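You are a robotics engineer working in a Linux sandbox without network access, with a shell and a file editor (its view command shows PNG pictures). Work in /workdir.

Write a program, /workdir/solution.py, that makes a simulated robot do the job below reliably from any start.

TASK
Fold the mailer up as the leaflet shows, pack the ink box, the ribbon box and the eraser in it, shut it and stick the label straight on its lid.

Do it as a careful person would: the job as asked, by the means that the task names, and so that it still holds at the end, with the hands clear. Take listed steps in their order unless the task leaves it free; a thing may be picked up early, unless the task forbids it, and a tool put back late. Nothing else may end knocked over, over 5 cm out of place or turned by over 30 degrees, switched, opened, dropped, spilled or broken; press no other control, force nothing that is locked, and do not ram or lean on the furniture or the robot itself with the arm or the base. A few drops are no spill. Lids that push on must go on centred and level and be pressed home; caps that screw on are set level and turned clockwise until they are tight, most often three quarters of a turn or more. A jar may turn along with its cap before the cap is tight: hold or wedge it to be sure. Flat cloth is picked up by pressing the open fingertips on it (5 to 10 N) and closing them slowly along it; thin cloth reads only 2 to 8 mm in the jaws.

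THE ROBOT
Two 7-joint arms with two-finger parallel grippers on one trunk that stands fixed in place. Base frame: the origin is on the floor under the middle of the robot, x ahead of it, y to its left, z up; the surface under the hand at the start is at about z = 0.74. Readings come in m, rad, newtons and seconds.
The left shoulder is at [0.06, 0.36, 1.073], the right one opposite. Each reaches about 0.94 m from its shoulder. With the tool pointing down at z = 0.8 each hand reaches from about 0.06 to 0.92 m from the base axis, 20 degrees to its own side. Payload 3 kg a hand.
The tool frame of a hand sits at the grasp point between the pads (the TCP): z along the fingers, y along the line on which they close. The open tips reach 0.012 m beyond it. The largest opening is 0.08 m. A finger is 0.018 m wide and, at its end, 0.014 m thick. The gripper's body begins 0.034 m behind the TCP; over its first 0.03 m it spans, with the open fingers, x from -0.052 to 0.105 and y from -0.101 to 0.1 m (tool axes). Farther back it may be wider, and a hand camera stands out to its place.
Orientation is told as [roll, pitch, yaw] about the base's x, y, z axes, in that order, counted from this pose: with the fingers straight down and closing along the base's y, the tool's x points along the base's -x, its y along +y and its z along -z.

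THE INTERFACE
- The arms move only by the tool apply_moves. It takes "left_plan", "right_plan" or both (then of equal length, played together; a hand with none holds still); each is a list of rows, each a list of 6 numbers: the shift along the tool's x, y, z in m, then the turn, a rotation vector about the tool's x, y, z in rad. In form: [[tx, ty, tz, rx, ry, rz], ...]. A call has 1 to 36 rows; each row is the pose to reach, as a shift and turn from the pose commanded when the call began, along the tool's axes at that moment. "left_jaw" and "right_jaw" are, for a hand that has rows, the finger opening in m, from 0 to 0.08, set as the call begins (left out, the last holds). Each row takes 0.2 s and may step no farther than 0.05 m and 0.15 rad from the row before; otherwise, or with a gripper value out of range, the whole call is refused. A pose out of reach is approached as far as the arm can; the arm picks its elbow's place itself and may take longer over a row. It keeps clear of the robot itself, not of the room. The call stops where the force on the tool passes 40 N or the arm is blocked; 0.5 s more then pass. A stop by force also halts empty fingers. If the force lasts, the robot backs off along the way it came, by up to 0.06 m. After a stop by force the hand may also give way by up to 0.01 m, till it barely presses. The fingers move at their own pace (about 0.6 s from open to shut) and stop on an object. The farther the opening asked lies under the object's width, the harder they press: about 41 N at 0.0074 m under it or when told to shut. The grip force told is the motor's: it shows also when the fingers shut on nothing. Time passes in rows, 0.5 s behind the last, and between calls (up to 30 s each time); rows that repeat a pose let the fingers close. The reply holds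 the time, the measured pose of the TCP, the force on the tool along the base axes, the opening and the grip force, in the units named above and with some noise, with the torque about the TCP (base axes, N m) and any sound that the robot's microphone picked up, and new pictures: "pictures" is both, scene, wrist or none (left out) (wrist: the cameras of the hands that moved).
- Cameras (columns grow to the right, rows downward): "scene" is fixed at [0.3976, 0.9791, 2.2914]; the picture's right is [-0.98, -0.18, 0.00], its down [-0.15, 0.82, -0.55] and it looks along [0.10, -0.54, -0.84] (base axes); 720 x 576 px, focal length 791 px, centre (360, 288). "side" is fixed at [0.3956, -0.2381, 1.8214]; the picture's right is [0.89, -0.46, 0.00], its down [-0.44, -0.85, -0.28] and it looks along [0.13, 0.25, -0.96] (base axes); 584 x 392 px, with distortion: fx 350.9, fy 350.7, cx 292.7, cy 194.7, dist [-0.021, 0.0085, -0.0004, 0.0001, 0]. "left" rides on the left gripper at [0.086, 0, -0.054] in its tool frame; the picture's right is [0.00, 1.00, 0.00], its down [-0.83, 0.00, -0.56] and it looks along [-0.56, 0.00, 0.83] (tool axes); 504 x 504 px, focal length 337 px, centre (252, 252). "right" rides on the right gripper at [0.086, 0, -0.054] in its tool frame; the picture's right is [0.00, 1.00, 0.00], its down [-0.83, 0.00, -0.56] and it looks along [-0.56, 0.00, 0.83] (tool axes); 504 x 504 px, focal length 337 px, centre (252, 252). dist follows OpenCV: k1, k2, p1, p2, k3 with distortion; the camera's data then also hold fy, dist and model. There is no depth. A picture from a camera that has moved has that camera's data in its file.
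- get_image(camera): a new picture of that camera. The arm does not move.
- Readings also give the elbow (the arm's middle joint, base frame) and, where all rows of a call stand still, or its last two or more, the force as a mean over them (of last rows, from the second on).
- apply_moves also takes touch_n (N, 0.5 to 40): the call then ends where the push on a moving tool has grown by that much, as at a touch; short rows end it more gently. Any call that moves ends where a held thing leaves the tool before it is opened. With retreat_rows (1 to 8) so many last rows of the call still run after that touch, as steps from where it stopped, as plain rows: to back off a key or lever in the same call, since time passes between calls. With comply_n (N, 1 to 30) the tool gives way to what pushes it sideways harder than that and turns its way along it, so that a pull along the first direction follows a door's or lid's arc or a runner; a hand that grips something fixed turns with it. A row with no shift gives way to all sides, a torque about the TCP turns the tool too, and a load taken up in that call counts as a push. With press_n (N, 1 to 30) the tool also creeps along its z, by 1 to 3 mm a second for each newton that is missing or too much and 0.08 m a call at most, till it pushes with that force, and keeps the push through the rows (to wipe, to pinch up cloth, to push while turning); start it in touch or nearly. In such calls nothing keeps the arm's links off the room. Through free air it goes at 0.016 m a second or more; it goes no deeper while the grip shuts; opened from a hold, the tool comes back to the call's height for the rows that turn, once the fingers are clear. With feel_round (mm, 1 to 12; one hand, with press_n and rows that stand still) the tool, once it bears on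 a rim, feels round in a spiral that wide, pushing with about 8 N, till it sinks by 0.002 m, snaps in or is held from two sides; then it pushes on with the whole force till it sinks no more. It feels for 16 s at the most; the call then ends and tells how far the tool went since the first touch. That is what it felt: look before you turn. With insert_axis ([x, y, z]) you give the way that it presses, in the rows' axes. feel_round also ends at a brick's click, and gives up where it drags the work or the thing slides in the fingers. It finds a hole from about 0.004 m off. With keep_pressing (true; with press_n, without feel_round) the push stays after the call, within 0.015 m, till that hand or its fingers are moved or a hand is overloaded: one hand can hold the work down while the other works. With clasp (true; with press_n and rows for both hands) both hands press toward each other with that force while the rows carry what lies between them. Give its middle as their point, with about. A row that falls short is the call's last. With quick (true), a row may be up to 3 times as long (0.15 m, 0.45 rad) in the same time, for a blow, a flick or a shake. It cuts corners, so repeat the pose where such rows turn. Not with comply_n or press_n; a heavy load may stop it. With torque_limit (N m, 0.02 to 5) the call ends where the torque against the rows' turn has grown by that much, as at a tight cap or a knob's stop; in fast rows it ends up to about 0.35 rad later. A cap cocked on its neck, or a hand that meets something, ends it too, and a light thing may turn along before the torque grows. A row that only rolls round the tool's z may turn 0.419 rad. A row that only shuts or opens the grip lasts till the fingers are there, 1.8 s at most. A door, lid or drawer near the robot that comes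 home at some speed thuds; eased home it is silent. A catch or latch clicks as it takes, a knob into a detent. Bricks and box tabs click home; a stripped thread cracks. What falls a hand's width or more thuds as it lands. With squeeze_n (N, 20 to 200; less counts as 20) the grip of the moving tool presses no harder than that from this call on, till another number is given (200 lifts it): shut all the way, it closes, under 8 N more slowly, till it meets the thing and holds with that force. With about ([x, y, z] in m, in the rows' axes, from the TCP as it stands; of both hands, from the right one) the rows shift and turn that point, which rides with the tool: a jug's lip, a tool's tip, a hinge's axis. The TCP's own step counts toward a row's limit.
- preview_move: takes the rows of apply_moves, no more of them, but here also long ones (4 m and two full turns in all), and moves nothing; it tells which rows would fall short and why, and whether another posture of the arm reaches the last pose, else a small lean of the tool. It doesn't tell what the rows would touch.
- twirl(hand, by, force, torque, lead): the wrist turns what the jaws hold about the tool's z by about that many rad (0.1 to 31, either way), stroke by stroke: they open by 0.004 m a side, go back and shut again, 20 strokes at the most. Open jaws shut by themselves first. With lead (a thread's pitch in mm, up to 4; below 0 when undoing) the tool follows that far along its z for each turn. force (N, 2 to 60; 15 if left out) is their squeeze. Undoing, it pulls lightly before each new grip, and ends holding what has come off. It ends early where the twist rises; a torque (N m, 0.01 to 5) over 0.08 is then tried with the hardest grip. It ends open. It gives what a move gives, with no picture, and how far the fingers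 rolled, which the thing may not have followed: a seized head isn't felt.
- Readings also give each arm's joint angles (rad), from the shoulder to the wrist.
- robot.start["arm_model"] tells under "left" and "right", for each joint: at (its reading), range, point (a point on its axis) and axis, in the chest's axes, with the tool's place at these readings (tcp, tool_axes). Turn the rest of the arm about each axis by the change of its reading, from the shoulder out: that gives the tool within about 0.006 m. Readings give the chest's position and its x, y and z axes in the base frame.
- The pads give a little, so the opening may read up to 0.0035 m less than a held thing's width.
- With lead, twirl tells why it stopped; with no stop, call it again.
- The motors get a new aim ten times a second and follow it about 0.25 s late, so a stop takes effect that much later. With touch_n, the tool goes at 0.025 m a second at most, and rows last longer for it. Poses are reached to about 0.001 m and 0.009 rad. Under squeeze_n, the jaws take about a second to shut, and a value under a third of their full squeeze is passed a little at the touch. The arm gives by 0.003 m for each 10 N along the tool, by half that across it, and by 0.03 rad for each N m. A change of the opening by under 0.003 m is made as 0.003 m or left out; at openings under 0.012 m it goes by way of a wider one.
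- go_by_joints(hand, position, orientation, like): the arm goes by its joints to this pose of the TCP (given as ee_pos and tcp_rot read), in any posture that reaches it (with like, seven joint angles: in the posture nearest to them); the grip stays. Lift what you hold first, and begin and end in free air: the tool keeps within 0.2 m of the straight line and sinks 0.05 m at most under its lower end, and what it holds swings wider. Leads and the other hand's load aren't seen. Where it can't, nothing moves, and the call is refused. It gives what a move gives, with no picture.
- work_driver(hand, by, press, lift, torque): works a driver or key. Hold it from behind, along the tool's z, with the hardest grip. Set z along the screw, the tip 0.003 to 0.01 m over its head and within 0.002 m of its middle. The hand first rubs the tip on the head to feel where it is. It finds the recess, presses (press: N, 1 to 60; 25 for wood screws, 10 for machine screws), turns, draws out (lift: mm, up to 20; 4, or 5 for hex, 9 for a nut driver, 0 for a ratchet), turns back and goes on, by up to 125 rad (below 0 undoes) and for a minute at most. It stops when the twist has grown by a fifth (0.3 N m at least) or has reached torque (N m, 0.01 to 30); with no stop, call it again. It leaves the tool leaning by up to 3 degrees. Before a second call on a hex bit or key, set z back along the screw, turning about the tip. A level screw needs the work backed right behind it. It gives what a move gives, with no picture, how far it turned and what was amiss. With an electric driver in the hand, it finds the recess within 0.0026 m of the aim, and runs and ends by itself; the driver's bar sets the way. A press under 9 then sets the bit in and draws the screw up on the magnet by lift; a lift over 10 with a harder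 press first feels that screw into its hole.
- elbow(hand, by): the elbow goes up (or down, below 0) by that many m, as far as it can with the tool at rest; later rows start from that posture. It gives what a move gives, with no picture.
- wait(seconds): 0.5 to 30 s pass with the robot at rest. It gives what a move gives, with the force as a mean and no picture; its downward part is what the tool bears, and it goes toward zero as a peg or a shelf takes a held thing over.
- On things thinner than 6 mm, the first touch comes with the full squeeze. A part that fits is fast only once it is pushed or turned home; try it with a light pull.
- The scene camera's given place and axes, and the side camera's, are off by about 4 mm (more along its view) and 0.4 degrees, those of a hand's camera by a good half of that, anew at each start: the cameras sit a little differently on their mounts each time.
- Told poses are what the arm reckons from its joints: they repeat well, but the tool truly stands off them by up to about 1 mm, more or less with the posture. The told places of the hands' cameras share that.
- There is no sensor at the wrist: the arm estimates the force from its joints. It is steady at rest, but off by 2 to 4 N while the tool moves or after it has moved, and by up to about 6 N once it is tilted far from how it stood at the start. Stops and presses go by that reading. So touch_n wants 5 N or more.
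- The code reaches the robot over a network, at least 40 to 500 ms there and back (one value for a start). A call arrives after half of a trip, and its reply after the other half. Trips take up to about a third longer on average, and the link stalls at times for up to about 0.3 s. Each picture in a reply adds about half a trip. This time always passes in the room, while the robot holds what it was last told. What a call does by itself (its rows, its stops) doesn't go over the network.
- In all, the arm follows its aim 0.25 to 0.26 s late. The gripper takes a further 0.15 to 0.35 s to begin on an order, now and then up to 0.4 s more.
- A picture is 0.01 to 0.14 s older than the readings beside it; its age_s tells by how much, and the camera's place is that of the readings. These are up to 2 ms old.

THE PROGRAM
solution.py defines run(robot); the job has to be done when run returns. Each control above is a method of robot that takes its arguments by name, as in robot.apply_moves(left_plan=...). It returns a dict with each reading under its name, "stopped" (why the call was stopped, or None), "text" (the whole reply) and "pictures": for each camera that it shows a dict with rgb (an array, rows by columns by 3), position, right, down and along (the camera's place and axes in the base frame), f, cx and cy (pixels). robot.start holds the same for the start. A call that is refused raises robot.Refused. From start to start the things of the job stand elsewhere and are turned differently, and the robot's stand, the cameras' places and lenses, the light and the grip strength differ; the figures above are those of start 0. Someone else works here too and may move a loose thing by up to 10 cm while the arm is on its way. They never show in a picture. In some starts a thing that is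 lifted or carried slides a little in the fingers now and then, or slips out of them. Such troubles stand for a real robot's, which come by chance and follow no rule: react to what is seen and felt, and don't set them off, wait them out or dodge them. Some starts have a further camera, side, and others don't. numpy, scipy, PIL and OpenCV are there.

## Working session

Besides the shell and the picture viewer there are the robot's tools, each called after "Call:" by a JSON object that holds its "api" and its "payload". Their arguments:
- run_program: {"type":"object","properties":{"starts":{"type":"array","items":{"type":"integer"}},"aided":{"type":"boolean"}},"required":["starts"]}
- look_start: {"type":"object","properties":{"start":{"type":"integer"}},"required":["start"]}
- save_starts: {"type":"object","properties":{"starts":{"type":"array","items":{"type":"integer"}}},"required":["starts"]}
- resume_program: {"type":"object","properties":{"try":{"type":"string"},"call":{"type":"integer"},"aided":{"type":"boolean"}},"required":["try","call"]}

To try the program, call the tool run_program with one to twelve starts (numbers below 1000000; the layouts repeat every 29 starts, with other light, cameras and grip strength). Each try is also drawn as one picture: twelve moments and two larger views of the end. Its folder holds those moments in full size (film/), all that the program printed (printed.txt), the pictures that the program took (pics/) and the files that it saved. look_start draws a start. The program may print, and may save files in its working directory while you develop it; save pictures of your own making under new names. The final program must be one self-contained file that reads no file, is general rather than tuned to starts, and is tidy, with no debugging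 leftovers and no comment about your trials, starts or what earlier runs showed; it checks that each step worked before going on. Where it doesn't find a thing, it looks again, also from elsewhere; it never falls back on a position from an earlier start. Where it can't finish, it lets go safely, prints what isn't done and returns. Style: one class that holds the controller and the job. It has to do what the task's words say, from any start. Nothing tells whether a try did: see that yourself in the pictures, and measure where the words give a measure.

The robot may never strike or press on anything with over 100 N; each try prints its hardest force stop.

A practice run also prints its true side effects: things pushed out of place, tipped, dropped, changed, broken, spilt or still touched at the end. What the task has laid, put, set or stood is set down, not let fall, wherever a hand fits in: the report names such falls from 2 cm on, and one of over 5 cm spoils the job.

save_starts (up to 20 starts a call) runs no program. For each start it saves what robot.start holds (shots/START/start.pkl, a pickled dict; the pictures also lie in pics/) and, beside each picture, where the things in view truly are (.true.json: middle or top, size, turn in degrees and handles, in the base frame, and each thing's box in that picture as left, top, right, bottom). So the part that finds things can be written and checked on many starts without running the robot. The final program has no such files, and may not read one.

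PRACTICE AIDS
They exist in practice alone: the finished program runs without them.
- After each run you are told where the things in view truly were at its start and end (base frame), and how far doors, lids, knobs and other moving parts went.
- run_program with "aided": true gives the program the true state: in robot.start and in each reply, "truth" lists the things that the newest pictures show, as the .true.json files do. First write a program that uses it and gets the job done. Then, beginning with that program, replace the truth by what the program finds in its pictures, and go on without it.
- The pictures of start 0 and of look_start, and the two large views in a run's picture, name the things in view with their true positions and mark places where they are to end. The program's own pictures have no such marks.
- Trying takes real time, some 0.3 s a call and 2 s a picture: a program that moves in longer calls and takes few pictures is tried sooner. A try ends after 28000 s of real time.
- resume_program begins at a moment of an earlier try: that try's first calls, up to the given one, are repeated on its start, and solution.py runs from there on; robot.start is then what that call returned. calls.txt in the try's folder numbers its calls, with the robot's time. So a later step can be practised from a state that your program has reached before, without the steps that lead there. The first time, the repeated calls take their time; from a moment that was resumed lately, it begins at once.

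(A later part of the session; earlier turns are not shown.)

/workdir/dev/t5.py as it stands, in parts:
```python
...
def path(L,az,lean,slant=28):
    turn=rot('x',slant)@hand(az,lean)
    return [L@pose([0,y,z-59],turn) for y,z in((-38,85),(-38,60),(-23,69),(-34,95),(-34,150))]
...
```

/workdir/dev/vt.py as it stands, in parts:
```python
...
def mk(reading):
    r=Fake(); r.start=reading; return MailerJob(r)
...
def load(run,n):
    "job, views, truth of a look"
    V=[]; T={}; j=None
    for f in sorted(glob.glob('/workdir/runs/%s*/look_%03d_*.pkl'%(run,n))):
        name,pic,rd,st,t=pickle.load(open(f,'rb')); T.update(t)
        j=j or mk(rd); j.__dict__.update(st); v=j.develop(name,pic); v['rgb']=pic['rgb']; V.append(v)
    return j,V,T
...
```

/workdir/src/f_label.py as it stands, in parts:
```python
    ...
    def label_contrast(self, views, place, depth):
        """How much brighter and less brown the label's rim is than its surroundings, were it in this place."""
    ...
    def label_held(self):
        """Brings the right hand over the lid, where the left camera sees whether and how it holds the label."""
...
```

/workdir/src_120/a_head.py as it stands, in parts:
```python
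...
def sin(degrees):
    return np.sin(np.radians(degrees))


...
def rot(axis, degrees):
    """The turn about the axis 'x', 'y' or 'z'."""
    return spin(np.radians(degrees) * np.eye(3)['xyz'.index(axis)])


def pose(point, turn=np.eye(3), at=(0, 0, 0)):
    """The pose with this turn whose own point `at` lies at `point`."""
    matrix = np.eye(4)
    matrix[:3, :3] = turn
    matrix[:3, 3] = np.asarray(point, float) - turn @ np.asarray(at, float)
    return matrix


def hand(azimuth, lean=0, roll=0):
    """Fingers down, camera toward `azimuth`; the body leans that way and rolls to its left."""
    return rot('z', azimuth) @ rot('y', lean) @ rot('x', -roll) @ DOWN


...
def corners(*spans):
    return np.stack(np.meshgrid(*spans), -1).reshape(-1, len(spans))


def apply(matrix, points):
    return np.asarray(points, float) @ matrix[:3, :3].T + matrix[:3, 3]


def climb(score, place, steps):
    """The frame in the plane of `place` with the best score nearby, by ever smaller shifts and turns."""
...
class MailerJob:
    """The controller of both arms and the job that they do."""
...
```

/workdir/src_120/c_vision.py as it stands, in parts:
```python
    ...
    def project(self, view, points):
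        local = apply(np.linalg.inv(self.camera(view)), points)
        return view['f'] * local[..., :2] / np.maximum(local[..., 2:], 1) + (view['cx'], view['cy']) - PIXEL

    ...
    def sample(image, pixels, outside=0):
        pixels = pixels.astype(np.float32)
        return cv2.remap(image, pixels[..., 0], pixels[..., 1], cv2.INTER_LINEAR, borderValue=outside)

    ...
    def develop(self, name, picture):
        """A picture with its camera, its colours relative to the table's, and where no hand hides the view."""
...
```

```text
truly, at the end (base frame, m): mailer middle [0.381, 0.094, 0.741], turned -85.0 degrees; ink box middle [0.384, 0.135, 0.752], turned 4.0 degrees; mailer inside top [0.385, 0.094, 0.743], turned -85.0 degrees; ribbon box middle [0.386, 0.051, 0.751], turned 4.0 degrees; eraser middle [0.388, 0.093, 0.751], turned -175.0 degrees; label middle [0.384, 0.072, 0.798], turned -85.0 degrees; label feeder middle [0.414, -0.294, 0.775], turned -88.0 degrees; mailer left wall top middle [0.373, 0.184, 0.799], turned to 88.0 degrees (shut 90.0, open 0.0); mailer left back ear middle [0.402, 0.186, 0.768], turned to 89.4 degrees (shut 90.0, open 0.0); mailer left outer wall middle [0.373, 0.187, 0.77], turned to 89.5 degrees (shut 90.0, open 0.0); mailer left inner wall middle [0.373, 0.18, 0.771], turned to 91.3 degrees (shut 90.0, open 0.0); mailer left lid wing middle [0.375, 0.171, 0.776], turned to 103.3 degrees (shut 90.0, open 0.0); mailer left front ear middle [0.344, 0.181, 0.769], turned to 89.4 degrees (shut 90.0, open 0.0)
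truly, parts that move: mailer right lid wing turns from 90 (shut) to 0 (open) degrees: 0 at the start, -0.4 to 172 on the way, 91.8 at the end; mailer right back ear turns from 90 (shut) to 0 (open) degrees: 0 at the start, 0 to 146.4 on the way, 89.4 at the end; mailer right inner wall turns from 90 (shut) to 0 (open) degrees: -0 at the start, -0.1 to 154.5 on the way, 91.9 at the end; mailer right wall top turns from 90 (shut) to 0 (open) degrees: -0 at the start, -1.5 to 90.6 on the way, 87.4 at the end; mailer right outer wall turns from 90 (shut) to 0 (open) degrees: -0 at the start, -0.1 to 90.5 on the way, 89.5 at the end; mailer front wall turns from 90 (shut) to 0 (open) degrees: 0 at the start, 0 to 151.2 on the way, 89.3 at the end; mailer lid turns from 90 (shut) to 0 (open) degrees: -0 at the start, -58.2 to 91.5 on the way, 91.5 at the end; mailer back wall turns from 90 (shut) to 0 (open) degrees: -0 at the start, -0 to 91.2 on the way, 91.2 at the end
done

start 149: the program ran to its end; ended at 1328 s after 591 calls; force stops 0; side effects: none; picture: runs/128_start149/film.png
truly, at the start (base frame, m): mailer middle [0.413, -0.049, 0.741], turned 19.0 degrees; ink box middle [0.362, 0.313, 0.749], turned -81.0 degrees; mailer inside top [0.412, -0.045, 0.743], turned 19.0 degrees; ribbon box middle [0.539, 0.192, 0.748], turned 159.0 degrees; eraser middle [0.341, -0.247, 0.748], turned -28.0 degrees; label middle [0.38, -0.369, 0.799], turned -82.0 degrees; label feeder middle [0.417, -0.364, 0.775], turned -82.0 degrees; mailer front wall middle [0.44, -0.124, 0.741], turned to 0.0 degrees (shut 90.0, open 0.0); mailer right front ear middle [0.545, -0.086, 0.741], turned to -0.0 degrees (shut 90.0, open 0.0); mailer left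 front ear middle [0.333, -0.16, 0.741], turned to -0.0 degrees (shut 90.0, open 0.0); mailer right outer wall middle [0.529, -0.009, 0.741], turned to -0.0 degrees (shut 90.0, open 0.0); mailer right lid wing middle [0.458, 0.135, 0.741], turned to 0.0 degrees (shut 90.0, open 0.0); mailer right wall top middle [0.559, 0.001, 0.741], turned to -0.0 degrees (shut 90.0, open 0.0); mailer right inner wall middle [0.588, 0.012, 0.741], turned to -0.0 degrees (shut 90.0, open 0.0); mailer right back ear middle [0.494, 0.062, 0.741], turned to 0.0 degrees (shut 90.0, open 0.0); leaflet middle [0.835, -0.095, 0.873], turned -70.0 degrees
truly, at the end (base frame, m): mailer middle [0.387, 0.02, 0.741], turned -84.0 degrees; ink box middle [0.386, 0.058, 0.752], turned 6.0 degrees; mailer inside top [0.391, 0.02, 0.743], turned -84.0 degrees; ribbon box middle [0.394, -0.023, 0.751], turned -174.0 degrees; eraser middle [0.396, 0.016, 0.751], turned 6.0 degrees; label middle [0.388, -0.001, 0.798], turned -84.0 degrees; label feeder middle [0.417, -0.363, 0.775], turned -82.0 degrees; mailer left wall top middle [0.378, 0.109, 0.799], turned to 88.0 degrees (shut 90.0, open 0.0); mailer right wall top middle [0.396, -0.07, 0.799], turned to 87.4 degrees (shut 90.0, open 0.0); mailer left back ear middle [0.406, 0.112, 0.768], turned to 89.4 degrees (shut 90.0, open 0.0); mailer left outer wall middle [0.377, 0.113, 0.77], turned to 89.5 degrees (shut 90.0, open 0.0); mailer left inner wall middle [0.378, 0.106, 0.771], turned to 91.3 degrees (shut 90.0, open 0.0); mailer left lid wing middle [0.38, 0.097, 0.776], turned to 103.2 degrees (shut 90.0, open 0.0); mailer right outer wall middle [0.396, -0.073, 0.77], turned to 89.5 degrees (shut 90.0, open 0.0); mailer right back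 ear middle [0.424, -0.067, 0.768], turned to 89.4 degrees (shut 90.0, open 0.0); mailer left front ear middle [0.348, 0.106, 0.769], turned to 89.4 degrees (shut 90.0, open 0.0)
truly, parts that move: mailer front wall turns from 90 (shut) to 0 (open) degrees: 0 at the start, 0 to 150.8 on the way, 89.3 at the end; mailer right front ear turns from 90 (shut) to 0 (open) degrees: -0 at the start, -33.8 to 144.3 on the way, 89.4 at the end; mailer left front ear turns from 90 (shut) to 0 (open) degrees: -0 at the start, -33.8 to 147.7 on the way, 89.4 at the end; mailer right outer wall turns from 90 (shut) to 0 (open) degrees: -0 at the start, -0 to 90.5 on the way, 89.5 at the end; mailer right lid wing turns from 90 (shut) to 0 (open) degrees: 0 at the start, -0.8 to 166.9 on the way, 88.9 at the end; mailer right wall top turns from 90 (shut) to 0 (open) degrees: -0 at the start, -1.6 to 90.4 on the way, 87.4 at the end; mailer right inner wall turns from 90 (shut) to 0 (open) degrees: -0 at the start, -0.1 to 154.6 on the way, 91.8 at the end; mailer right back ear turns from 90 (shut) to 0 (open) degrees: 0 at the start, 0 to 144 on the way, 89.4 at the end
done

start 138: the program ran to its end; ended at 1294 s after 625 calls; force stops 1, the hardest at 40 N; side effects: mo label is still touched; picture: runs/128_start138/film.png
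truly, at the start (base frame, m): mailer middle [0.475, -0.057, 0.741], turned -82.0 degrees; ink box middle [0.33, 0.28, 0.749], turned 89.0 degrees; mailer inside top [0.479, -0.056, 0.743], turned -82.0 degrees; ribbon box middle [0.523, 0.218, 0.748], turned -14.0 degrees; eraser middle [0.287, -0.267, 0.748], turned -151.0 degrees; label middle [0.377, -0.411, 0.799], turned -88.0 degrees; mailer left back ear middle [0.538, 0.065, 0.741], turned to 0.0 degrees (shut 90.0, open 0.0); mailer left inner wall middle [0.45, 0.126, 0.741], turned to -0.0 degrees (shut 90.0, open 0.0); mailer left wall top middle [0.455, 0.095, 0.741], turned to -0.0 degrees (shut 90.0, open 0.0); mailer left outer wall middle [0.459, 0.064, 0.741], turned to -0.0 degrees (shut 90.0, open 0.0); label feeder middle [0.415, -0.41, 0.775], turned -88.0 degrees; mailer left lid wing middle [0.619, 0.066, 0.741], turned to 0.0 degrees (shut 90.0, open 0.0); mailer right inner wall middle [0.5, -0.24, 0.741], turned to -0.0 degrees (shut 90.0, open 0.0); mailer right wall top middle [0.496, -0.209, 0.741], turned to -0.0 degrees (shut 90.0, open 0.0); mailer left front ear middle [0.382, 0.044, 0.741], turned to -0.0 degrees (shut 90.0, open 0.0); mailer right outer wall middle [0.492, -0.178, 0.741], turned to -0.0 degrees (shut 90.0, open 0.0)
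truly, at the end (base frame, m): mailer middle [0.449, 0.041, 0.741], turned -86.0 degrees; ink box middle [0.45, 0.083, 0.752], turned -176.0 degrees; mailer inside top [0.453, 0.041, 0.743], turned -86.0 degrees; ribbon box middle [0.454, -0.002, 0.751], turned 3.0 degrees; eraser middle [0.456, 0.037, 0.751], turned -176.0 degrees; label middle [0.695, -0.111, 1.056], turned 0.0 degrees; leaflet middle [0.838, -0.099, 0.873], turned -96.0 degrees; mailer right wall top middle [0.455, -0.049, 0.799], turned to 87.3 degrees (shut 90.0, open 0.0); mailer left wall top middle [0.444, 0.131, 0.799], turned to 87.8 degrees (shut 90.0, open 0.0); mailer right back ear middle [0.484, -0.047, 0.768], turned to 89.4 degrees (shut 90.0, open 0.0); mailer back wall middle [0.5, 0.044, 0.77], turned to 91.1 degrees (shut 90.0, open 0.0); mailer right lid wing middle [0.456, -0.04, 0.776], turned to 92.6 degrees (shut 90.0, open 0.0); mailer lid middle [0.45, 0.041, 0.796], turned to 91.5 degrees (shut 90.0, open 0.0); mailer right inner wall middle [0.455, -0.045, 0.771], turned to 91.9 degrees (shut 90.0, open 0.0); mailer right outer wall middle [0.456, -0.052, 0.77], turned to 89.5 degrees (shut 90.0, open 0.0); mailer left outer wall middle [0.443, 0.134, 0.77], turned to 89.5 degrees (shut 90.0, open 0.0)
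truly, parts that move: mailer left back ear turns from 90 (shut) to 0 (open) degrees: 0 at the start, 0 to 146.4 on the way, 89.4 at the end; mailer left inner wall turns from 90 (shut) to 0 (open) degrees: -0 at the start, -0 to 154.5 on the way, 91.5 at the end; mailer left wall top turns from 90 (shut) to 0 (open) degrees: -0 at the start, -1.6 to 90 on the way, 87.8 at the end; mailer left outer wall turns from 90 (shut) to 0 (open) degrees: -0 at the start, -0 to 90.5 on the way, 89.5 at the end; mailer left lid wing turns from 90 (shut) to 0 (open) degrees: 0 at the start, -0.2 to 172 on the way, 103.3 at the end; mailer right inner wall turns from 90 (shut) to 0 (open) degrees: -0 at the start, -0.1 to 154.6 on the way, 91.9 at the end; mailer right wall top turns from 90 (shut) to 0 (open) degrees: -0 at the start, -1.4 to 90.1 on the way, 87.3 at the end; mailer left front ear turns from 90 (shut) to 0 (open) degrees: -0 at the start, -33.9 to 146.4 on the way, 89.4 at the end
trouble: a pose is out of reach
trouble: a pose is out of reach
trouble: a pose is out of reach
trouble: the step did not work
not done: stick label

start 145: the program ran to its end; ended at 1208 s after 529 calls; force stops 0; side effects: none; picture: runs/128_start145/film.png
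truly, at the start (base frame, m): mailer middle [0.45, -0.005, 0.741], turned -80.0 degrees; ink box middle [0.532, 0.395, 0.749], turned -47.0 degrees; mailer inside top [0.454, -0.004, 0.743], turned -80.0 degrees; ribbon box middle [0.711, 0.155, 0.748], turned -104.0 degrees; eraser middle [0.529, -0.412, 0.748], turned 136.0 degrees; label middle [0.637, -0.274, 0.799], turned -115.0 degrees; label feeder middle [0.671, -0.29, 0.775], turned -115.0 degrees; mailer right inner wall middle [0.481, -0.187, 0.741], turned to -0.0 degrees (shut 90.0, open 0.0); mailer right wall top middle [0.476, -0.157, 0.741], turned to -0.0 degrees (shut 90.0, open 0.0); mailer right back ear middle [0.546, -0.103, 0.741], turned to 0.0 degrees (shut 90.0, open 0.0); mailer left lid wing middle [0.59, 0.123, 0.741], turned to 0.0 degrees (shut 90.0, open 0.0); mailer left back ear middle [0.509, 0.119, 0.741], turned to 0.0 degrees (shut 90.0, open 0.0); mailer right outer wall middle [0.471, -0.125, 0.741], turned to -0.0 degrees (shut 90.0, open 0.0); mailer left inner wall middle [0.42, 0.177, 0.741], turned to -0.0 degrees (shut 90.0, open 0.0); mailer right lid wing middle [0.624, -0.08, 0.741], turned to 0.0 degrees (shut 90.0, open 0.0); mailer left wall top middle [0.425, 0.147, 0.741], turned to -0.0 degrees (shut 90.0, open 0.0)
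truly, at the end (base frame, m): mailer middle [0.499, 0.067, 0.741], turned -87.0 degrees; ink box middle [0.498, 0.111, 0.752], turned 4.0 degrees; mailer inside top [0.503, 0.067, 0.743], turned -87.0 degrees; ribbon box middle [0.502, 0.025, 0.751], turned 2.0 degrees; eraser middle [0.509, 0.064, 0.751], turned -177.0 degrees; label middle [0.501, 0.049, 0.798], turned -87.0 degrees; label feeder middle [0.671, -0.29, 0.775], turned -115.0 degrees; mailer left wall top middle [0.494, 0.157, 0.799], turned to 87.5 degrees (shut 90.0, open 0.0); mailer left outer wall middle [0.494, 0.161, 0.77], turned to 89.5 degrees (shut 90.0, open 0.0); mailer left inner wall middle [0.494, 0.154, 0.771], turned to 91.8 degrees (shut 90.0, open 0.0); mailer left front ear middle [0.465, 0.156, 0.769], turned to 89.4 degrees (shut 90.0, open 0.0); mailer left back ear middle [0.523, 0.159, 0.768], turned to 89.4 degrees (shut 90.0, open 0.0); mailer left lid wing middle [0.496, 0.144, 0.776], turned to 103.2 degrees (shut 90.0, open 0.0); mailer right wall top middle [0.504, -0.023, 0.799], turned to 87.0 degrees (shut 90.0, open 0.0)
truly, parts that move: mailer right inner wall turns from 90 (shut) to 0 (open) degrees: -0 at the start, -0.1 to 154.5 on the way, 92.3 at the end; mailer right wall top turns from 90 (shut) to 0 (open) degrees: -0 at the start, -1.6 to 90.1 on the way, 87 at the end; mailer right back ear turns from 90 (shut) to 0 (open) degrees: 0 at the start, 0 to 146.5 on the way, 89.4 at the end; mailer left lid wing turns from 90 (shut) to 0 (open) degrees: 0 at the start, -0.1 to 172 on the way, 103.2 at the end; mailer left back ear turns from 90 (shut) to 0 (open) degrees: 0 at the start, 0 to 145.6 on the way, 89.4 at the end; mailer right outer wall turns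 from 90 (shut) to 0 (open) degrees: -0 at the start, -0 to 90.4 on the way, 89.5 at the end; mailer left inner wall turns from 90 (shut) to 0 (open) degrees: -0 at the start, -0 to 154.5 on the way, 91.8 at the end; mailer right lid wing turns from 90 (shut) to 0 (open) degrees: 0 at the start, -0.1 to 172 on the way, 92.9 at the end
done

start 130: the program ran to its end; ended at 1258 s after 620 calls; force stops 0; side effects: none; picture: runs/128_start130/film.png
truly, at the start (base frame, m): mailer middle [0.488, 0.113, 0.741], turned 155.0 degrees; ink box middle [0.525, 0.386, 0.749], turned -8.0 degrees; mailer inside top [0.486, 0.109, 0.743], turned 155.0 degrees; ribbon box middle [0.374, 0.342, 0.748], turned 57.0 degrees; eraser middle [0.431, -0.217, 0.748], turned 18.0 degrees; label middle [0.549, -0.191, 0.799], turned -124.0 degrees; mailer left lid wing middle [0.513, -0.074, 0.741], turned to 0.0 degrees (shut 90.0, open 0.0); mailer lid middle [0.42, -0.03, 0.741], turned to -0.0 degrees (shut 90.0, open 0.0); mailer tuck flap middle [0.389, -0.098, 0.741], turned to -0.0 degrees (shut 90.0, open 0.0); mailer left back ear middle [0.556, -0.006, 0.741], turned to 0.0 degrees (shut 90.0, open 0.0); mailer back wall middle [0.454, 0.04, 0.741], turned to -0.0 degrees (shut 90.0, open 0.0); label feeder middle [0.58, -0.212, 0.775], turned -124.0 degrees; mailer right lid wing middle [0.327, 0.013, 0.741], turned to 0.0 degrees (shut 90.0, open 0.0); mailer left outer wall middle [0.598, 0.061, 0.741], turned to -0.0 degrees (shut 90.0, open 0.0); mailer left wall top middle [0.627, 0.048, 0.741], turned to -0.0 degrees (shut 90.0, open 0.0); mailer right front ear middle [0.419, 0.232, 0.741], turned to -0.0 degrees (shut 90.0, open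 0.0)
truly, at the end (base frame, m): mailer middle [0.461, 0.162, 0.741], turned -86.0 degrees; eraser middle [0.469, 0.156, 0.751], turned 4.0 degrees; label middle [0.462, 0.143, 0.798], turned -86.0 degrees; label feeder middle [0.58, -0.212, 0.775], turned -124.0 degrees; mailer left wall top middle [0.454, 0.252, 0.799], turned to 87.6 degrees (shut 90.0, open 0.0); mailer left outer wall middle [0.454, 0.256, 0.77], turned to 89.5 degrees (shut 90.0, open 0.0); mailer left back ear middle [0.483, 0.254, 0.768], turned to 89.4 degrees (shut 90.0, open 0.0); mailer left inner wall middle [0.455, 0.248, 0.771], turned to 91.7 degrees (shut 90.0, open 0.0); mailer left lid wing middle [0.456, 0.239, 0.776], turned to 103.3 degrees (shut 90.0, open 0.0); mailer left front ear middle [0.425, 0.25, 0.769], turned to 89.4 degrees (shut 90.0, open 0.0)
truly, parts that move: mailer left lid wing turns from 90 (shut) to 0 (open) degrees: 0 at the start, -0.1 to 172 on the way, 103.3 at the end; mailer lid turns from 90 (shut) to 0 (open) degrees: -0 at the start, -57.2 to 91.5 on the way, 91.5 at the end; mailer tuck flap turns from 90 (shut) to 0 (open) degrees: -0 at the start, -2.3 to 113.1 on the way, 88 at the end; mailer left back ear turns from 90 (shut) to 0 (open) degrees: 0 at the start, 0 to 144.1 on the way, 89.4 at the end; mailer back wall turns from 90 (shut) to 0 (open) degrees: -0 at the start, -0 to 91.2 on the way, 91.2 at the end; mailer right lid wing turns from 90 (shut) to 0 (open) degrees: 0 at the start, -0.3 to 172 on the way, 91.8 at the end; mailer left outer wall turns from 90 (shut) to 0 (open) degrees: -0 at the start, -0 to 90.5 on the way, 89.5 at the end; mailer left wall top turns from 90 (shut) to 0 (open) degrees: -0 at the start, -1.6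 to 89.8 on the way, 87.6 at the end
done

start 140: the program ran to its end; ended at 1455 s after 677 calls; force stops 8, the hardest at 40 N; side effects: none; picture: runs/128_start140/film.png
truly, at the start (base frame, m): mailer middle [0.348, -0.107, 0.741], turned -74.0 degrees; ink box middle [0.369, 0.189, 0.749], turned 75.0 degrees; mailer inside top [0.352, -0.106, 0.743], turned -74.0 degrees; ribbon box middle [0.52, 0.144, 0.748], turned 113.0 degrees; eraser middle [0.239, -0.312, 0.748], turned 71.0 degrees; label middle [0.518, -0.308, 0.799], turned -70.0 degrees; mailer left lid wing middle [0.472, 0.036, 0.741], turned to 0.0 degrees (shut 90.0, open 0.0); label feeder middle [0.553, -0.296, 0.775], turned -70.0 degrees; mailer right inner wall middle [0.4, -0.284, 0.741], turned to -0.0 degrees (shut 90.0, open 0.0); leaflet middle [0.782, 0.008, 0.873], turned -92.0 degrees; mailer tuck flap middle [0.572, -0.042, 0.741], turned to -0.0 degrees (shut 90.0, open 0.0); mailer right wall top middle [0.391, -0.254, 0.741], turned to -0.0 degrees (shut 90.0, open 0.0); mailer right outer wall middle [0.383, -0.224, 0.741], turned to -0.0 degrees (shut 90.0, open 0.0); mailer lid middle [0.501, -0.062, 0.741], turned to -0.0 degrees (shut 90.0, open 0.0); mailer left back ear middle [0.392, 0.023, 0.741], turned to 0.0 degrees (shut 90.0, open 0.0); mailer right back ear middle [0.455, -0.193, 0.741], turned to 0.0 degrees (shut 90.0, open 0.0)
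truly, at the end (base frame, m): mailer middle [0.386, 0.047, 0.741], turned -85.0 degrees; ink box middle [0.386, 0.088, 0.752], turned -175.0 degrees; mailer inside top [0.39, 0.048, 0.743], turned -85.0 degrees; ribbon box middle [0.391, 0.005, 0.751], turned -175.0 degrees; eraser middle [0.391, 0.046, 0.751], turned 5.0 degrees; label middle [0.387, 0.027, 0.798], turned -85.0 degrees; label feeder middle [0.553, -0.296, 0.775], turned -70.0 degrees; mailer left wall top middle [0.378, 0.137, 0.799], turned to 88.3 degrees (shut 90.0, open 0.0); mailer left back ear middle [0.406, 0.14, 0.768], turned to 89.4 degrees (shut 90.0, open 0.0); mailer left outer wall middle [0.377, 0.141, 0.77], turned to 89.5 degrees (shut 90.0, open 0.0); mailer left inner wall middle [0.378, 0.133, 0.771], turned to 91.0 degrees (shut 90.0, open 0.0); mailer left lid wing middle [0.38, 0.124, 0.776], turned to 103.2 degrees (shut 90.0, open 0.0); mailer left front ear middle [0.348, 0.135, 0.769], turned to 89.4 degrees (shut 90.0, open 0.0); mailer right wall top middle [0.394, -0.042, 0.799], turned to 87.7 degrees (shut 90.0, open 0.0); mailer right outer wall middle [0.394, -0.046, 0.77], turned to 89.5 degrees (shut 90.0, open 0.0); mailer right back ear middle [0.422, -0.04, 0.768], turned to 89.4 degrees (shut 90.0, open 0.0)
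truly, parts that move: mailer left lid wing turns from 90 (shut) to 0 (open) degrees: 0 at the start, -0.1 to 172 on the way, 103.2 at the end; mailer right inner wall turns from 90 (shut) to 0 (open) degrees: -0 at the start, -0.1 to 154.4 on the way, 91.6 at the end; mailer tuck flap turns from 90 (shut) to 0 (open) degrees: -0 at the start, -2.6 to 112.3 on the way, 88 at the end; mailer right wall top turns from 90 (shut) to 0 (open) degrees: -0 at the start, -0.6 to 90.4 on the way, 87.7 at the end; mailer right outer wall turns from 90 (shut) to 0 (open) degrees: -0 at the start, -0 to 90.5 on the way, 89.5 at the end; mailer lid turns from 90 (shut) to 0 (open) degrees: -0 at the start, -58.2 to 91.5 on the way, 91.5 at the end; mailer left back ear turns from 90 (shut) to 0 (open) degrees: 0 at the start, 0 to 146.1 on the way, 89.4 at the end; mailer right back ear turns from 90 (shut) to 0 (open) degrees: 0 at the start, 0 to 144.8 on the way, 89.4 at the end
trouble: stopped in row 13 (right hand): the force on the tool passed its limit at 40 N (the readings are from after the stop); the commanded pose is now the measured one
trouble: stopped in row 3 (right hand): the force on the tool passed its limit at 40 N (the readings are from after the stop); the commanded pose is now the measured one
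trouble: stopped in row 4 (right hand): the force on the tool passed its limit at 40 N (the readings are from after the stop); the commanded pose is now the measured one
done
```

```bash
cd /workdir; r=128_start138; tail -22 runs/$r/marks.txt | cut -c1-90 | head -12; n=$(grep -n "choose_grip" runs/$r/log.txt | head -1 | cut -d: -f1); sed 's/ M(.*LAB/ LAB/; s/ [A-Za-z]*=[-0-9]*//g' runs/$r/log.txt | tail -n +$n | cut -c1-200 | head -20; grep -h "contrast" runs/128_*/marks.txt | awk '{printf "%s ",$5}'; echo; grep -H STOP runs/128_*/log.txt | grep -v "as was asked\|left the tool\|grown by" | sed 's/ [A-Za-z]*=[-0-9]*//g; s/runs.128_//; s/.log.txt//' | cut -c1-200
```

```text
[397] 846s ok  M(-0,-3,1 y-1 t0) Lbe=89 Lo=90 Lr=89 lid=-27 Rbe=89 Ro=90 Rr=88 tuck=-1
[416] 885s ink box at [-39.   6.] 93  M(-0,-1,1 y-0 t0) back=89 front=90 Li=91 Lr=89 lid=-
[432] 915s ribbon box at [42.  2.] 92  M(-1,-1,1 y0 t0) back=89 front=90 Li=91 Lr=89 lid=-
[466] 984s eraser at [5. 7.] -90  M(0,-1,1 y0 t0) back=89 front=90 Li=91 Lr=89 lid=-28 Ri=
[471] 994s inspect 0.89 lid=-28 tuck=-2 |  M(-0,-1,1 y0 t0) Lbe=89 Lo=90 Lr=89 lid=-28 Rbe
[513] 1077s inspect 0.88 lid=-8 Lw=102 Rw=93 tuck=55 |  M(-1,-2,1 y-0 t0) Lbe=89 Lr=88 Lw=
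[513] 1077s ok  M(-1,-2,1 y-0 t0) Lbe=89 Lr=88 Lw=104 lid=-10 Rbe=89 Ri=92 Ro=90 Rr=88 Rw=
[529] 1112s tuck [154923, 138071, 123800, 118886, 116938, 111929, 118927, 115360, 127960] 
[540] 1134s inspect 0.86 lid=85 |  M(-0,-1,1 y-0 t0) Lbe=89 Li=92 Lo=90 Lr=88 Lw=103 Rbe=8
[540] 1134s ok  M(-0,-1,1 y-0 t0) Lbe=89 Li=92 Lo=90 Lr=88 Lw=103 Rbe=89 Ri=92 Ro=90 Rr=87
[546] 1145s label contrast 1.15  M(-0,-1,1 y-0 t0) LAB(6,2,0 y2 t0) Lbe=89 Lfe=89 Li=92 Lo
[551] 1151s grip 180 -50 4  M(-0,-1,1 y-0 t0) LAB(0,-2,0 y0 t0) Lo=90 Lr=88 Rbe=89 Rfe=89 
[550] 0s choose_grip.<genexpr>
[551] 0s choose_grip.<genexpr>
[552] 1156s attempt.peel_label R(444.7,-123.0,127.9) F(-4,-2,3) o24.5 q-0.0,1.1,1.1 LAB(0,-2,0 y0 t0)
[553] 1158s peel_label.settle R(444.0,-140.6,87.9) F(-4,-4,3) o24.5 q-0.0,1.1,1.1 LAB(0,-2,0 y0 t0)
[554] 1161s attempt.peel_label R(444.2,-126.7,71.7) F(-3,-3,1) o24.5 q-0.0,1.2,1.0 LAB(1,0,7 y0 t0)
[555] 1163s attempt.peel_label R(444.2,-125.2,72.8) F(-5,-1,3) o0.4 q-0.0,1.2,1.0 LAB(1,5,12 y-1 t0)
[556] 1167s attempt.peel_label R(444.4,-138.0,153.1) F(-5,-3,1) o0.4 q-0.1,1.0,1.2 LAB(1,-23,68 y-1 t64)
[557] 1169s attempt.peel_label R(445.0,-118.6,203.1) F(-5,-3,1) o0.4 q0.0,1.0,1.2 LAB(446,-107,177 y-2 t64)
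[558] 1172s label_held.straighten R(347.7,85.2,230.2) F(-1,-1,1) o0.4 q0.2,0.0,0.8 LAB(370,84,213 y-4 t90)
[559] 1175s persist.label_held R(19.7,-19.0,176.0) F(-3,-2,2) o0.4 q0.4,2.3,0.5 LAB(21,-5,151 y-0 t60)
[560] 1177s label_held.settle R(19.9,-8.9,155.8) F(-4,-4,4) o0.4 q0.4,2.3,0.5 LAB(21,4,131 y-0 t60)
[561] 1182s travel.glide L(-258.6,105.9,261.5) F(1,-0,-1) o79.9 q-0.0,0.0,1.1 LAB(21,4,132 y-0 t60)
[562] 1182s travel.glide L(-253.6,107.2,260.0) F(1,1,-1) o79.9 q-0.0,0.0,1.1 LAB(20,4,132 y-0 t60)
[563] 1186s travel.glide L(19.6,89.6,259.0) F(-0,-0,0) o79.9 q0.2,0.1,1.2 LAB(21,4,132 y-0 t60)
[564] 1186s label_held.look L(19.5,89.7,259.1) F(-1,-0,0) o79.9 q0.2,0.1,1.2 LAB(20,4,132 y-0 t60)
[565] 1192s travel.glide L(-331.3,76.4,285.1) F(1,2,1) o79.9 q0.0,0.0,0.9 LAB(20,4,132 y-0 t60)
[566] 1194s travel.glide L(-377.4,57.5,300.3) F(3,-0,-2) o79.9 q0.1,0.0,1.0 LAB(21,4,132 y-0 t60)
[567] 1195s travel.glide L(-377.5,57.7,300.2) F(3,-0,-2) o79.9 q0.1,0.0,1.0 LAB(20,4,132 y-1 t60)
[568] 1199s travel.glide R(444.5,-103.3,209.6) F(-1,-1,1) o79.9 q0.0,-0.0,1.1 LAB(485,-96,185 y86 t90)
[569] 1201s travel.glide R(445.0,-104.2,209.6) F(-1,-1,1) o79.9 q0.0,-0.0,1.1 LAB(485,-99,185 y86 t90)
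1.00 -0.00 0.99 0.96 1.83 1.04 1.07 1.87 1.15 0.47 0.06 0.14 0.07 1.09 0.87 1.87 0.89 1.05 1.81 1.03 0.77 1.89 1.00 0.85 1.80 1.05 0.96 1.89 0.94 1.06 1.80 0.97 0.89 1.51 0.89 1.00 1.81 1.01 0.98 1.81 
start138:[449] 951s pick.drag R(297.7,-162.8,22.8) F(3,-2,6) o9.2 q0.4,-0.3,0.5 M(-1,-1,1 y0 t0) STOP stopped in row 3 (right hand): the force on the tool passed its limit at 40 N (the readings are fr
start140:[420] 930s pick.drag R(354.8,-152.9,24.5) F(-1,1,3) o0.0 q0.3,-0.3,0.6 M(0,-1,1 y-0 t0) STOP stopped in row 4 (right hand): the force on the tool passed its limit at 40 N (the readings are fr
start140:[421] 933s pick.drag R(328.7,-105.0,24.3) F(0,1,2) o0.0 q0.4,-0.3,0.7 M(0,-1,1 y-0 t0) MOVED eraser [45. 28.  0.] 3 STOP stopped in row 13 (right hand): the force on the tool passed its limit
start140:[446] 980s pick.drag R(320.8,-105.7,19.9) F(-1,1,16) o2.6 q0.1,0.3,0.4 M(1,0,1 y-0 t0) STOP stopped in row 3 (right hand): the force on the tool passed its limit at 40 N (the readings are fro
start140:[447] 981s pick.drag R(320.9,-101.3,20.1) F(-2,1,-1) o0.0 q0.1,0.3,0.4 M(1,0,1 y-0 t0) STOP stopped in row 3 (right hand): the force on the tool passed its limit at 40 N (the readings are fro
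start140:[470] 1026s pick.drag R(320.5,-88.6,20.2) F(-1,-2,3) o10.2 q0.0,0.3,0.4 M(1,0,1 y-0 t0) STOP stopped in row 5 (right hand): the force on the tool passed its limit at 40 N (the readings are fr
start140:[495] 1081s pick.drag R(318.5,-60.8,20.1) F(2,-2,0) o0.0 q0.3,0.0,0.5 M(1,0,1 y-0 t0) MOVED eraser [22.  0.  0.] 0 STOP stopped in row 7 (right hand): the force on the tool passed its limit a
start140:[496] 1082s pick.drag R(318.5,-54.9,20.2) F(0,-1,1) o0.0 q0.3,0.0,0.5 M(1,0,1 y-0 t0) STOP stopped in row 4 (right hand): the force on the tool passed its limit at 40 N (the readings are from
start140:[497] 1084s recover.let_go R(318.2,-54.6,20.2) F(0,-2,4) o14.2 q0.3,0.0,0.5 M(1,0,1 y-0 t0) STOP stopped in row 1 (right hand): the force on the tool passed its limit at 40 N (the readings ar
start147:[35] 68s travel.glide R(-257.8,-168.6,104.8) F(-0,2,-2) o0.0 q0.6,-0.5,0.4 M(2,-0,1 y-0 t0)  STOP stopped in row 5 (right hand): the arm was blocked (arm near the robot's body); the commanded
start147:[39] 78s pick.drag R(-278.3,-107.2,22.6) F(-0,-4,12) o0.0 q0.7,-1.3,0.5 M(2,-0,1 y-0 t0)  MOVED eraser [-20.  31.   0.] -3 STOP stopped in row 11 (right hand): the force on the tool passed it
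start147:[305] 690s fold_side.lift_outer R(156.5,-14.9,22.2) F(1,-0,-0) o2.5 q0.2,0.1,0.4 M(-1,2,2 y-0 t0) STOP stopped in row 4 (left hand): the force on the tool passed its limit at 40 N (the readin
start179:[109] 197s attempt.fold_front R(55.5,-112.9,31.4) F(-0,-2,1) o4.0 q0.2,-0.3,0.3 M(1,1,1 y0 t0) STOP stopped in row 2 (left hand): the force on the tool passed its limit at 40 N (the readings 
```

```bash
cd /workdir; cat > dev/n6.py <<'E'
import sys; sys.path.insert(0,'/workdir/dev')
exec(open('/workdir/dev/vt.py').read())
MailerJob.mark=lambda s,t:print(t)
ims=[]
for d,n in [('128_start138',564),('126_start51',578),('128_start149',None)]:
    d='/workdir/runs/'+d
    if n is None: n=int(re.search(r'\[(\d+)\] \d+s label_held.look',open(d+'/log.txt').read()).group(1))
    name,pic,rd,st,now=pickle.load(open(d+'/look_%03d_left.pkl'%n,'rb'))
    j=mk(rd); j.__dict__.update(pickle.load(open(d+'/state_%d.pkl'%n,'rb'))); j.reading=rd; v=j.develop(name,pic); im=pic['rgb'].copy()
    c=cv2.morphologyEx(v['clear'],cv2.MORPH_GRADIENT,np.ones((2,2),'u1')); im[c>0]=(255,0,0)
    p=j.aim['right']@np.linalg.inv(j.grip); fits=[]
    for depth in (12,6,3,1.5): fits=[climb(lambda g:j.label_contrast([v],g,depth),q,(depth/3,depth/8)) for q in (*fits,p)]
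    b=max(fits,key=lambda g:j.label_contrast([v],g,1.5)); print([round(j.label_contrast([v],f,3),2) for f in fits])
    for F,col in((p,(0,0,255)),(b,(0,255,0))): cv2.polylines(im,[np.int32(j.project(v,apply(F,[(-30,-40,0),(30,-40,0),(30,40,0),(-30,40,0)])))],True,col)
    w=np.uint8(np.clip((v['light']/v['level']-v['card']+.5)*120,0,255))
    ims.append(np.vstack([im[100:400,100:400],np.dstack([w]*3)[100:400,100:400]]))
cv2.imwrite('/workdir/tmp/a.png',cv2.resize(np.hstack(ims),None,fx=1.5,fy=1.5)[...,::-1])
E
python3 dev/n6.py
```

```text
[np.float64(0.47), np.float64(0.46), np.float64(0.47), np.float64(0.17)]
[np.float64(0.41), np.float64(0.6), np.float64(0.61), np.float64(0.61)]
[np.float64(0.96), np.float64(0.96), np.float64(0.97), np.float64(0.96)]
```

View /workdir/tmp/a.png

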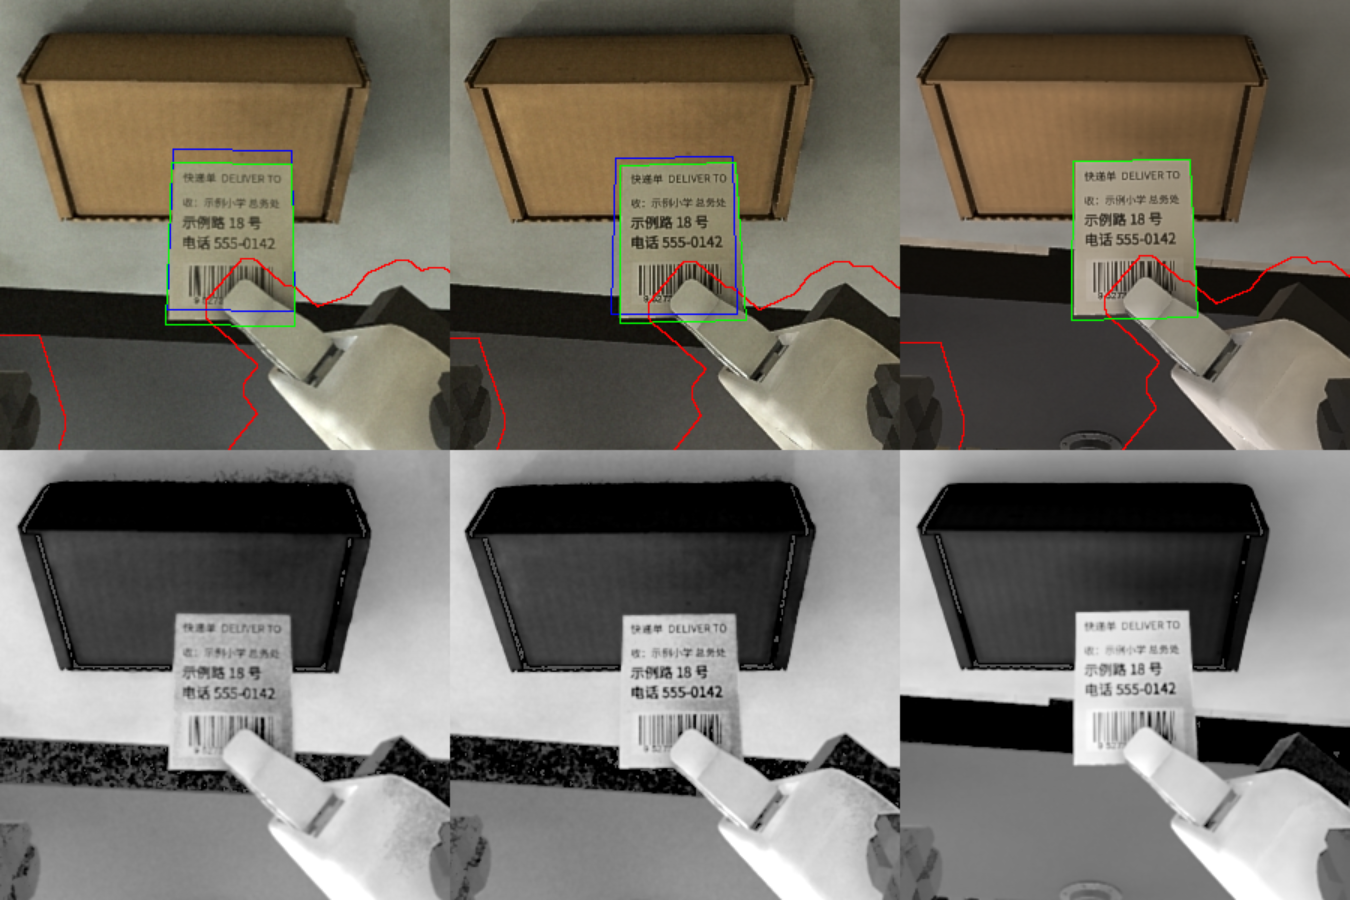

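```bash
cd /workdir; cat > dev/n7.py <<'E'
import sys,re,os; sys.path.insert(0,'/workdir/dev')
exec(open('/workdir/dev/vt.py').read())
MailerJob.mark=lambda s,t:None
H=[];N=[];Y=[]
for lg in sorted(glob.glob('/workdir/runs/1[0-2][0-9]_*/log.txt')):
    d=os.path.dirname(lg)
    if d.split('/')[-1]<'103': continue
    for l in open(lg):
        m=re.match(r'\[(\d+)\] \d+s (label_held).look',l)
        if not m: continue
        n=int(m.group(1))
        try: S=pickle.load(open(d+'/state_%d.pkl'%n,'rb'))
        except Exception: continue
        name,pic,rd,st,now=pickle.load(open(glob.glob(d+'/look_%03d_*.pkl'%n)[0],'rb'))
        j=mk(rd); j.__dict__.update(S); j.reading=rd
        if name not in j.grey or j.grey[name].tolist()==[1,1,1]: continue
        v=j.develop(name,pic); az,lean=j.label_grips[-1]
        g=pose([0,-29-3*abs(sin(lean)),0],rot('x',90)@hand(az,lean)); Y.append(round(j.grip[1,3]-g[1,3],1)); p=j.aim['right']@np.linalg.inv(g)
        held='t0)' not in l.split('LAB')[1]
        c=float(j.sample(v['card'],j.project(v,apply(p,corners(range(-20,21,4),range(16,29,3),[0])))[None]).mean())
        (H if held else N).append((round(c,2),d.split('/')[-1]))
print(sorted(H)[-6:],len(H)); print(N); print(sorted(Y)[:4],sorted(Y)[-6:])
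E
python3 dev/n7.py | sed 's/np.float64//g'; grep -n "def drag" -A32 src/d_table.py | cut -d- -f2- | cut -c1-130; grep -n "def pick" -A40 src/d_table.py | cut -d- -f2- | cut -c1-130
```

```text
[(0.18, '117_start59'), (0.2, '104_start8'), (0.2, '108_start13'), (0.23, '128_start138'), (0.24, '116_start39'), (0.24, '116_start42')] 78
[(1.0, '108_start10'), (1.0, '110_start5'), (1.0, '117_start52'), (1.0, '128_start121')]
[(-6.3), (-4.1), (-3.9), (-3.5)] [(7.0), (7.0), (7.1), (7.2), (7.6), (7.6)]
240:    def drag(self, name, item):
        """Draws an item that can't be gripped where it lies to where it can, with the shut fingertips on its top."""
        place, options = self.items[item], []
        others = np.array([self.items[other][:3, 3] for other in self.items if other != item])
        for bearing, distance, azimuth, lean in corners(range(0, 360, 30), (50, 80, 110, 140), (90, 180, 270),
                                                        (20, 30)):
            way = np.array([cos(bearing), sin(bearing), 0])
            turn = rot('z', bearing) @ rot('y', lean) @ hand(azimuth - bearing)
            top = pose(place[:3, 3] - 11 * way + (0, 0, ITEMS[item][2] + 4), turn)
            there = pose(distance * way)
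            margin = min(self.grip_pose(name, item, there @ place)[0],
                         self.lookup(self.footing, (there @ place)[:3, 3]) - 45,
                         *(min(self.comfort(name, end), self.lookup(self.room, apply(end, HAND_OUTLINE)).min())
                           for end in (top, there @ top)),
                         np.linalg.norm(others - place[:3, 3] - (distance + 40) * way, axis=1).min() - 90)
            low = min(apply(top, HAND_OUTLINE)[:, 2].min() - TABLE - 20, 0)
            options.append((margin + low - (distance + abs(azimuth - 180) + lean) / 10, top, there))
        _, top, there = max(options, key=lambda option: option[0])
        self.travel(name, raised(top, 12), height=210, jaw=0)
        self.lead('right')
        self.feel(name, (0, 0, -1), 7, first=11, stiffness=2.5, limit=25)
        self.move({name: [there @ self.aim[name]]}, step=6, rest=2)
        self.lift(name, 70)
        self.items[item] = there @ place

    def pick(self, name, item, lengthwise=False):
        """Takes the item from the table. Returns the hand's pose in the item's frame, or None if it wasn't caught."""
        for _ in range(4):
            if self.grip_pose(name, item, self.items[item], lengthwise)[0] < 3:
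                self.drag(name, item)
            _, target, _ = self.grip_pose(name, item, self.items[item], lengthwise)
            self.travel(name, raised(target, 85), height=210 if self.angle['back'] > 45 else 110, jaw=80)
            expected, found = self.items[item], self.find_item(self.look([name]), item)
265:    def pick(self, name, item, lengthwise=False):
        """Takes the item from the table. Returns the hand's pose in the item's frame, or None if it wasn't caught."""
        for _ in range(4):
            if self.grip_pose(name, item, self.items[item], lengthwise)[0] < 3:
                self.drag(name, item)
            _, target, _ = self.grip_pose(name, item, self.items[item], lengthwise)
            self.travel(name, raised(target, 85), height=210 if self.angle['back'] > 45 else 110, jaw=80)
            expected, found = self.items[item], self.find_item(self.look([name]), item)
            if found is None:
                return None
            self.items[item] = found
            if np.linalg.norm((found - expected)[:2, 3]) < 20:
                break
        _, target, span = self.grip_pose(name, item, self.items[item], lengthwise)
        if abs(wrap(heading(target) - heading(self.aim[name]))) > 20:
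            self.travel(name, raised(target, 85))
        self.settle({name: raised(target, 25)}, jaw=min(span + 22, 80))
        if self.move({name: [target]}, step=5, touch_n=7) and self.aim[name][2, 3] > TABLE + 12:
            return None
        self.move({name: [target]}, rest=5, jaw=0)
        return np.linalg.inv(self.items[item]) @ target if self.holds(name, span) else None

    def holds(self, name, span):
        return abs(1000 * self.reading[name + '_opening'] - span) < 7

    def let_go(self, name, play=12):
        """Opens the jaws a little, draws the fingers out along their length and lifts the hand."""
        self.move({name: [self.aim[name]]}, rest=4, jaw=min(round(1000 * self.reading[name + '_opening']) + play, 80))
        clear = self.aim[name] @ pose([0, 0, -50])
        self.glide(name, [clear, at_least(clear, self.aim[name][2, 3] - TABLE + 70)], step=20)

    def park(self, item, swept):
        """Sets an item down where nothing will pass."""
        name = self.packer(item)
        self.withdraw(PARTNER[name])
        grip = self.pick(name, item, lengthwise=True)
        if grip is not None:
            here = self.aim[name]
            spots = GRID[::2, ::2].reshape(-1, 3)
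            radius = np.linalg.norm(spots[:, :2] - SHOULDER[name][:2], axis=1)
            cost = np.linalg.norm(spots[:, :2] - here[:2, 3], axis=1) + 2 * np.maximum(abs(radius - 500) - 130, 0)
```

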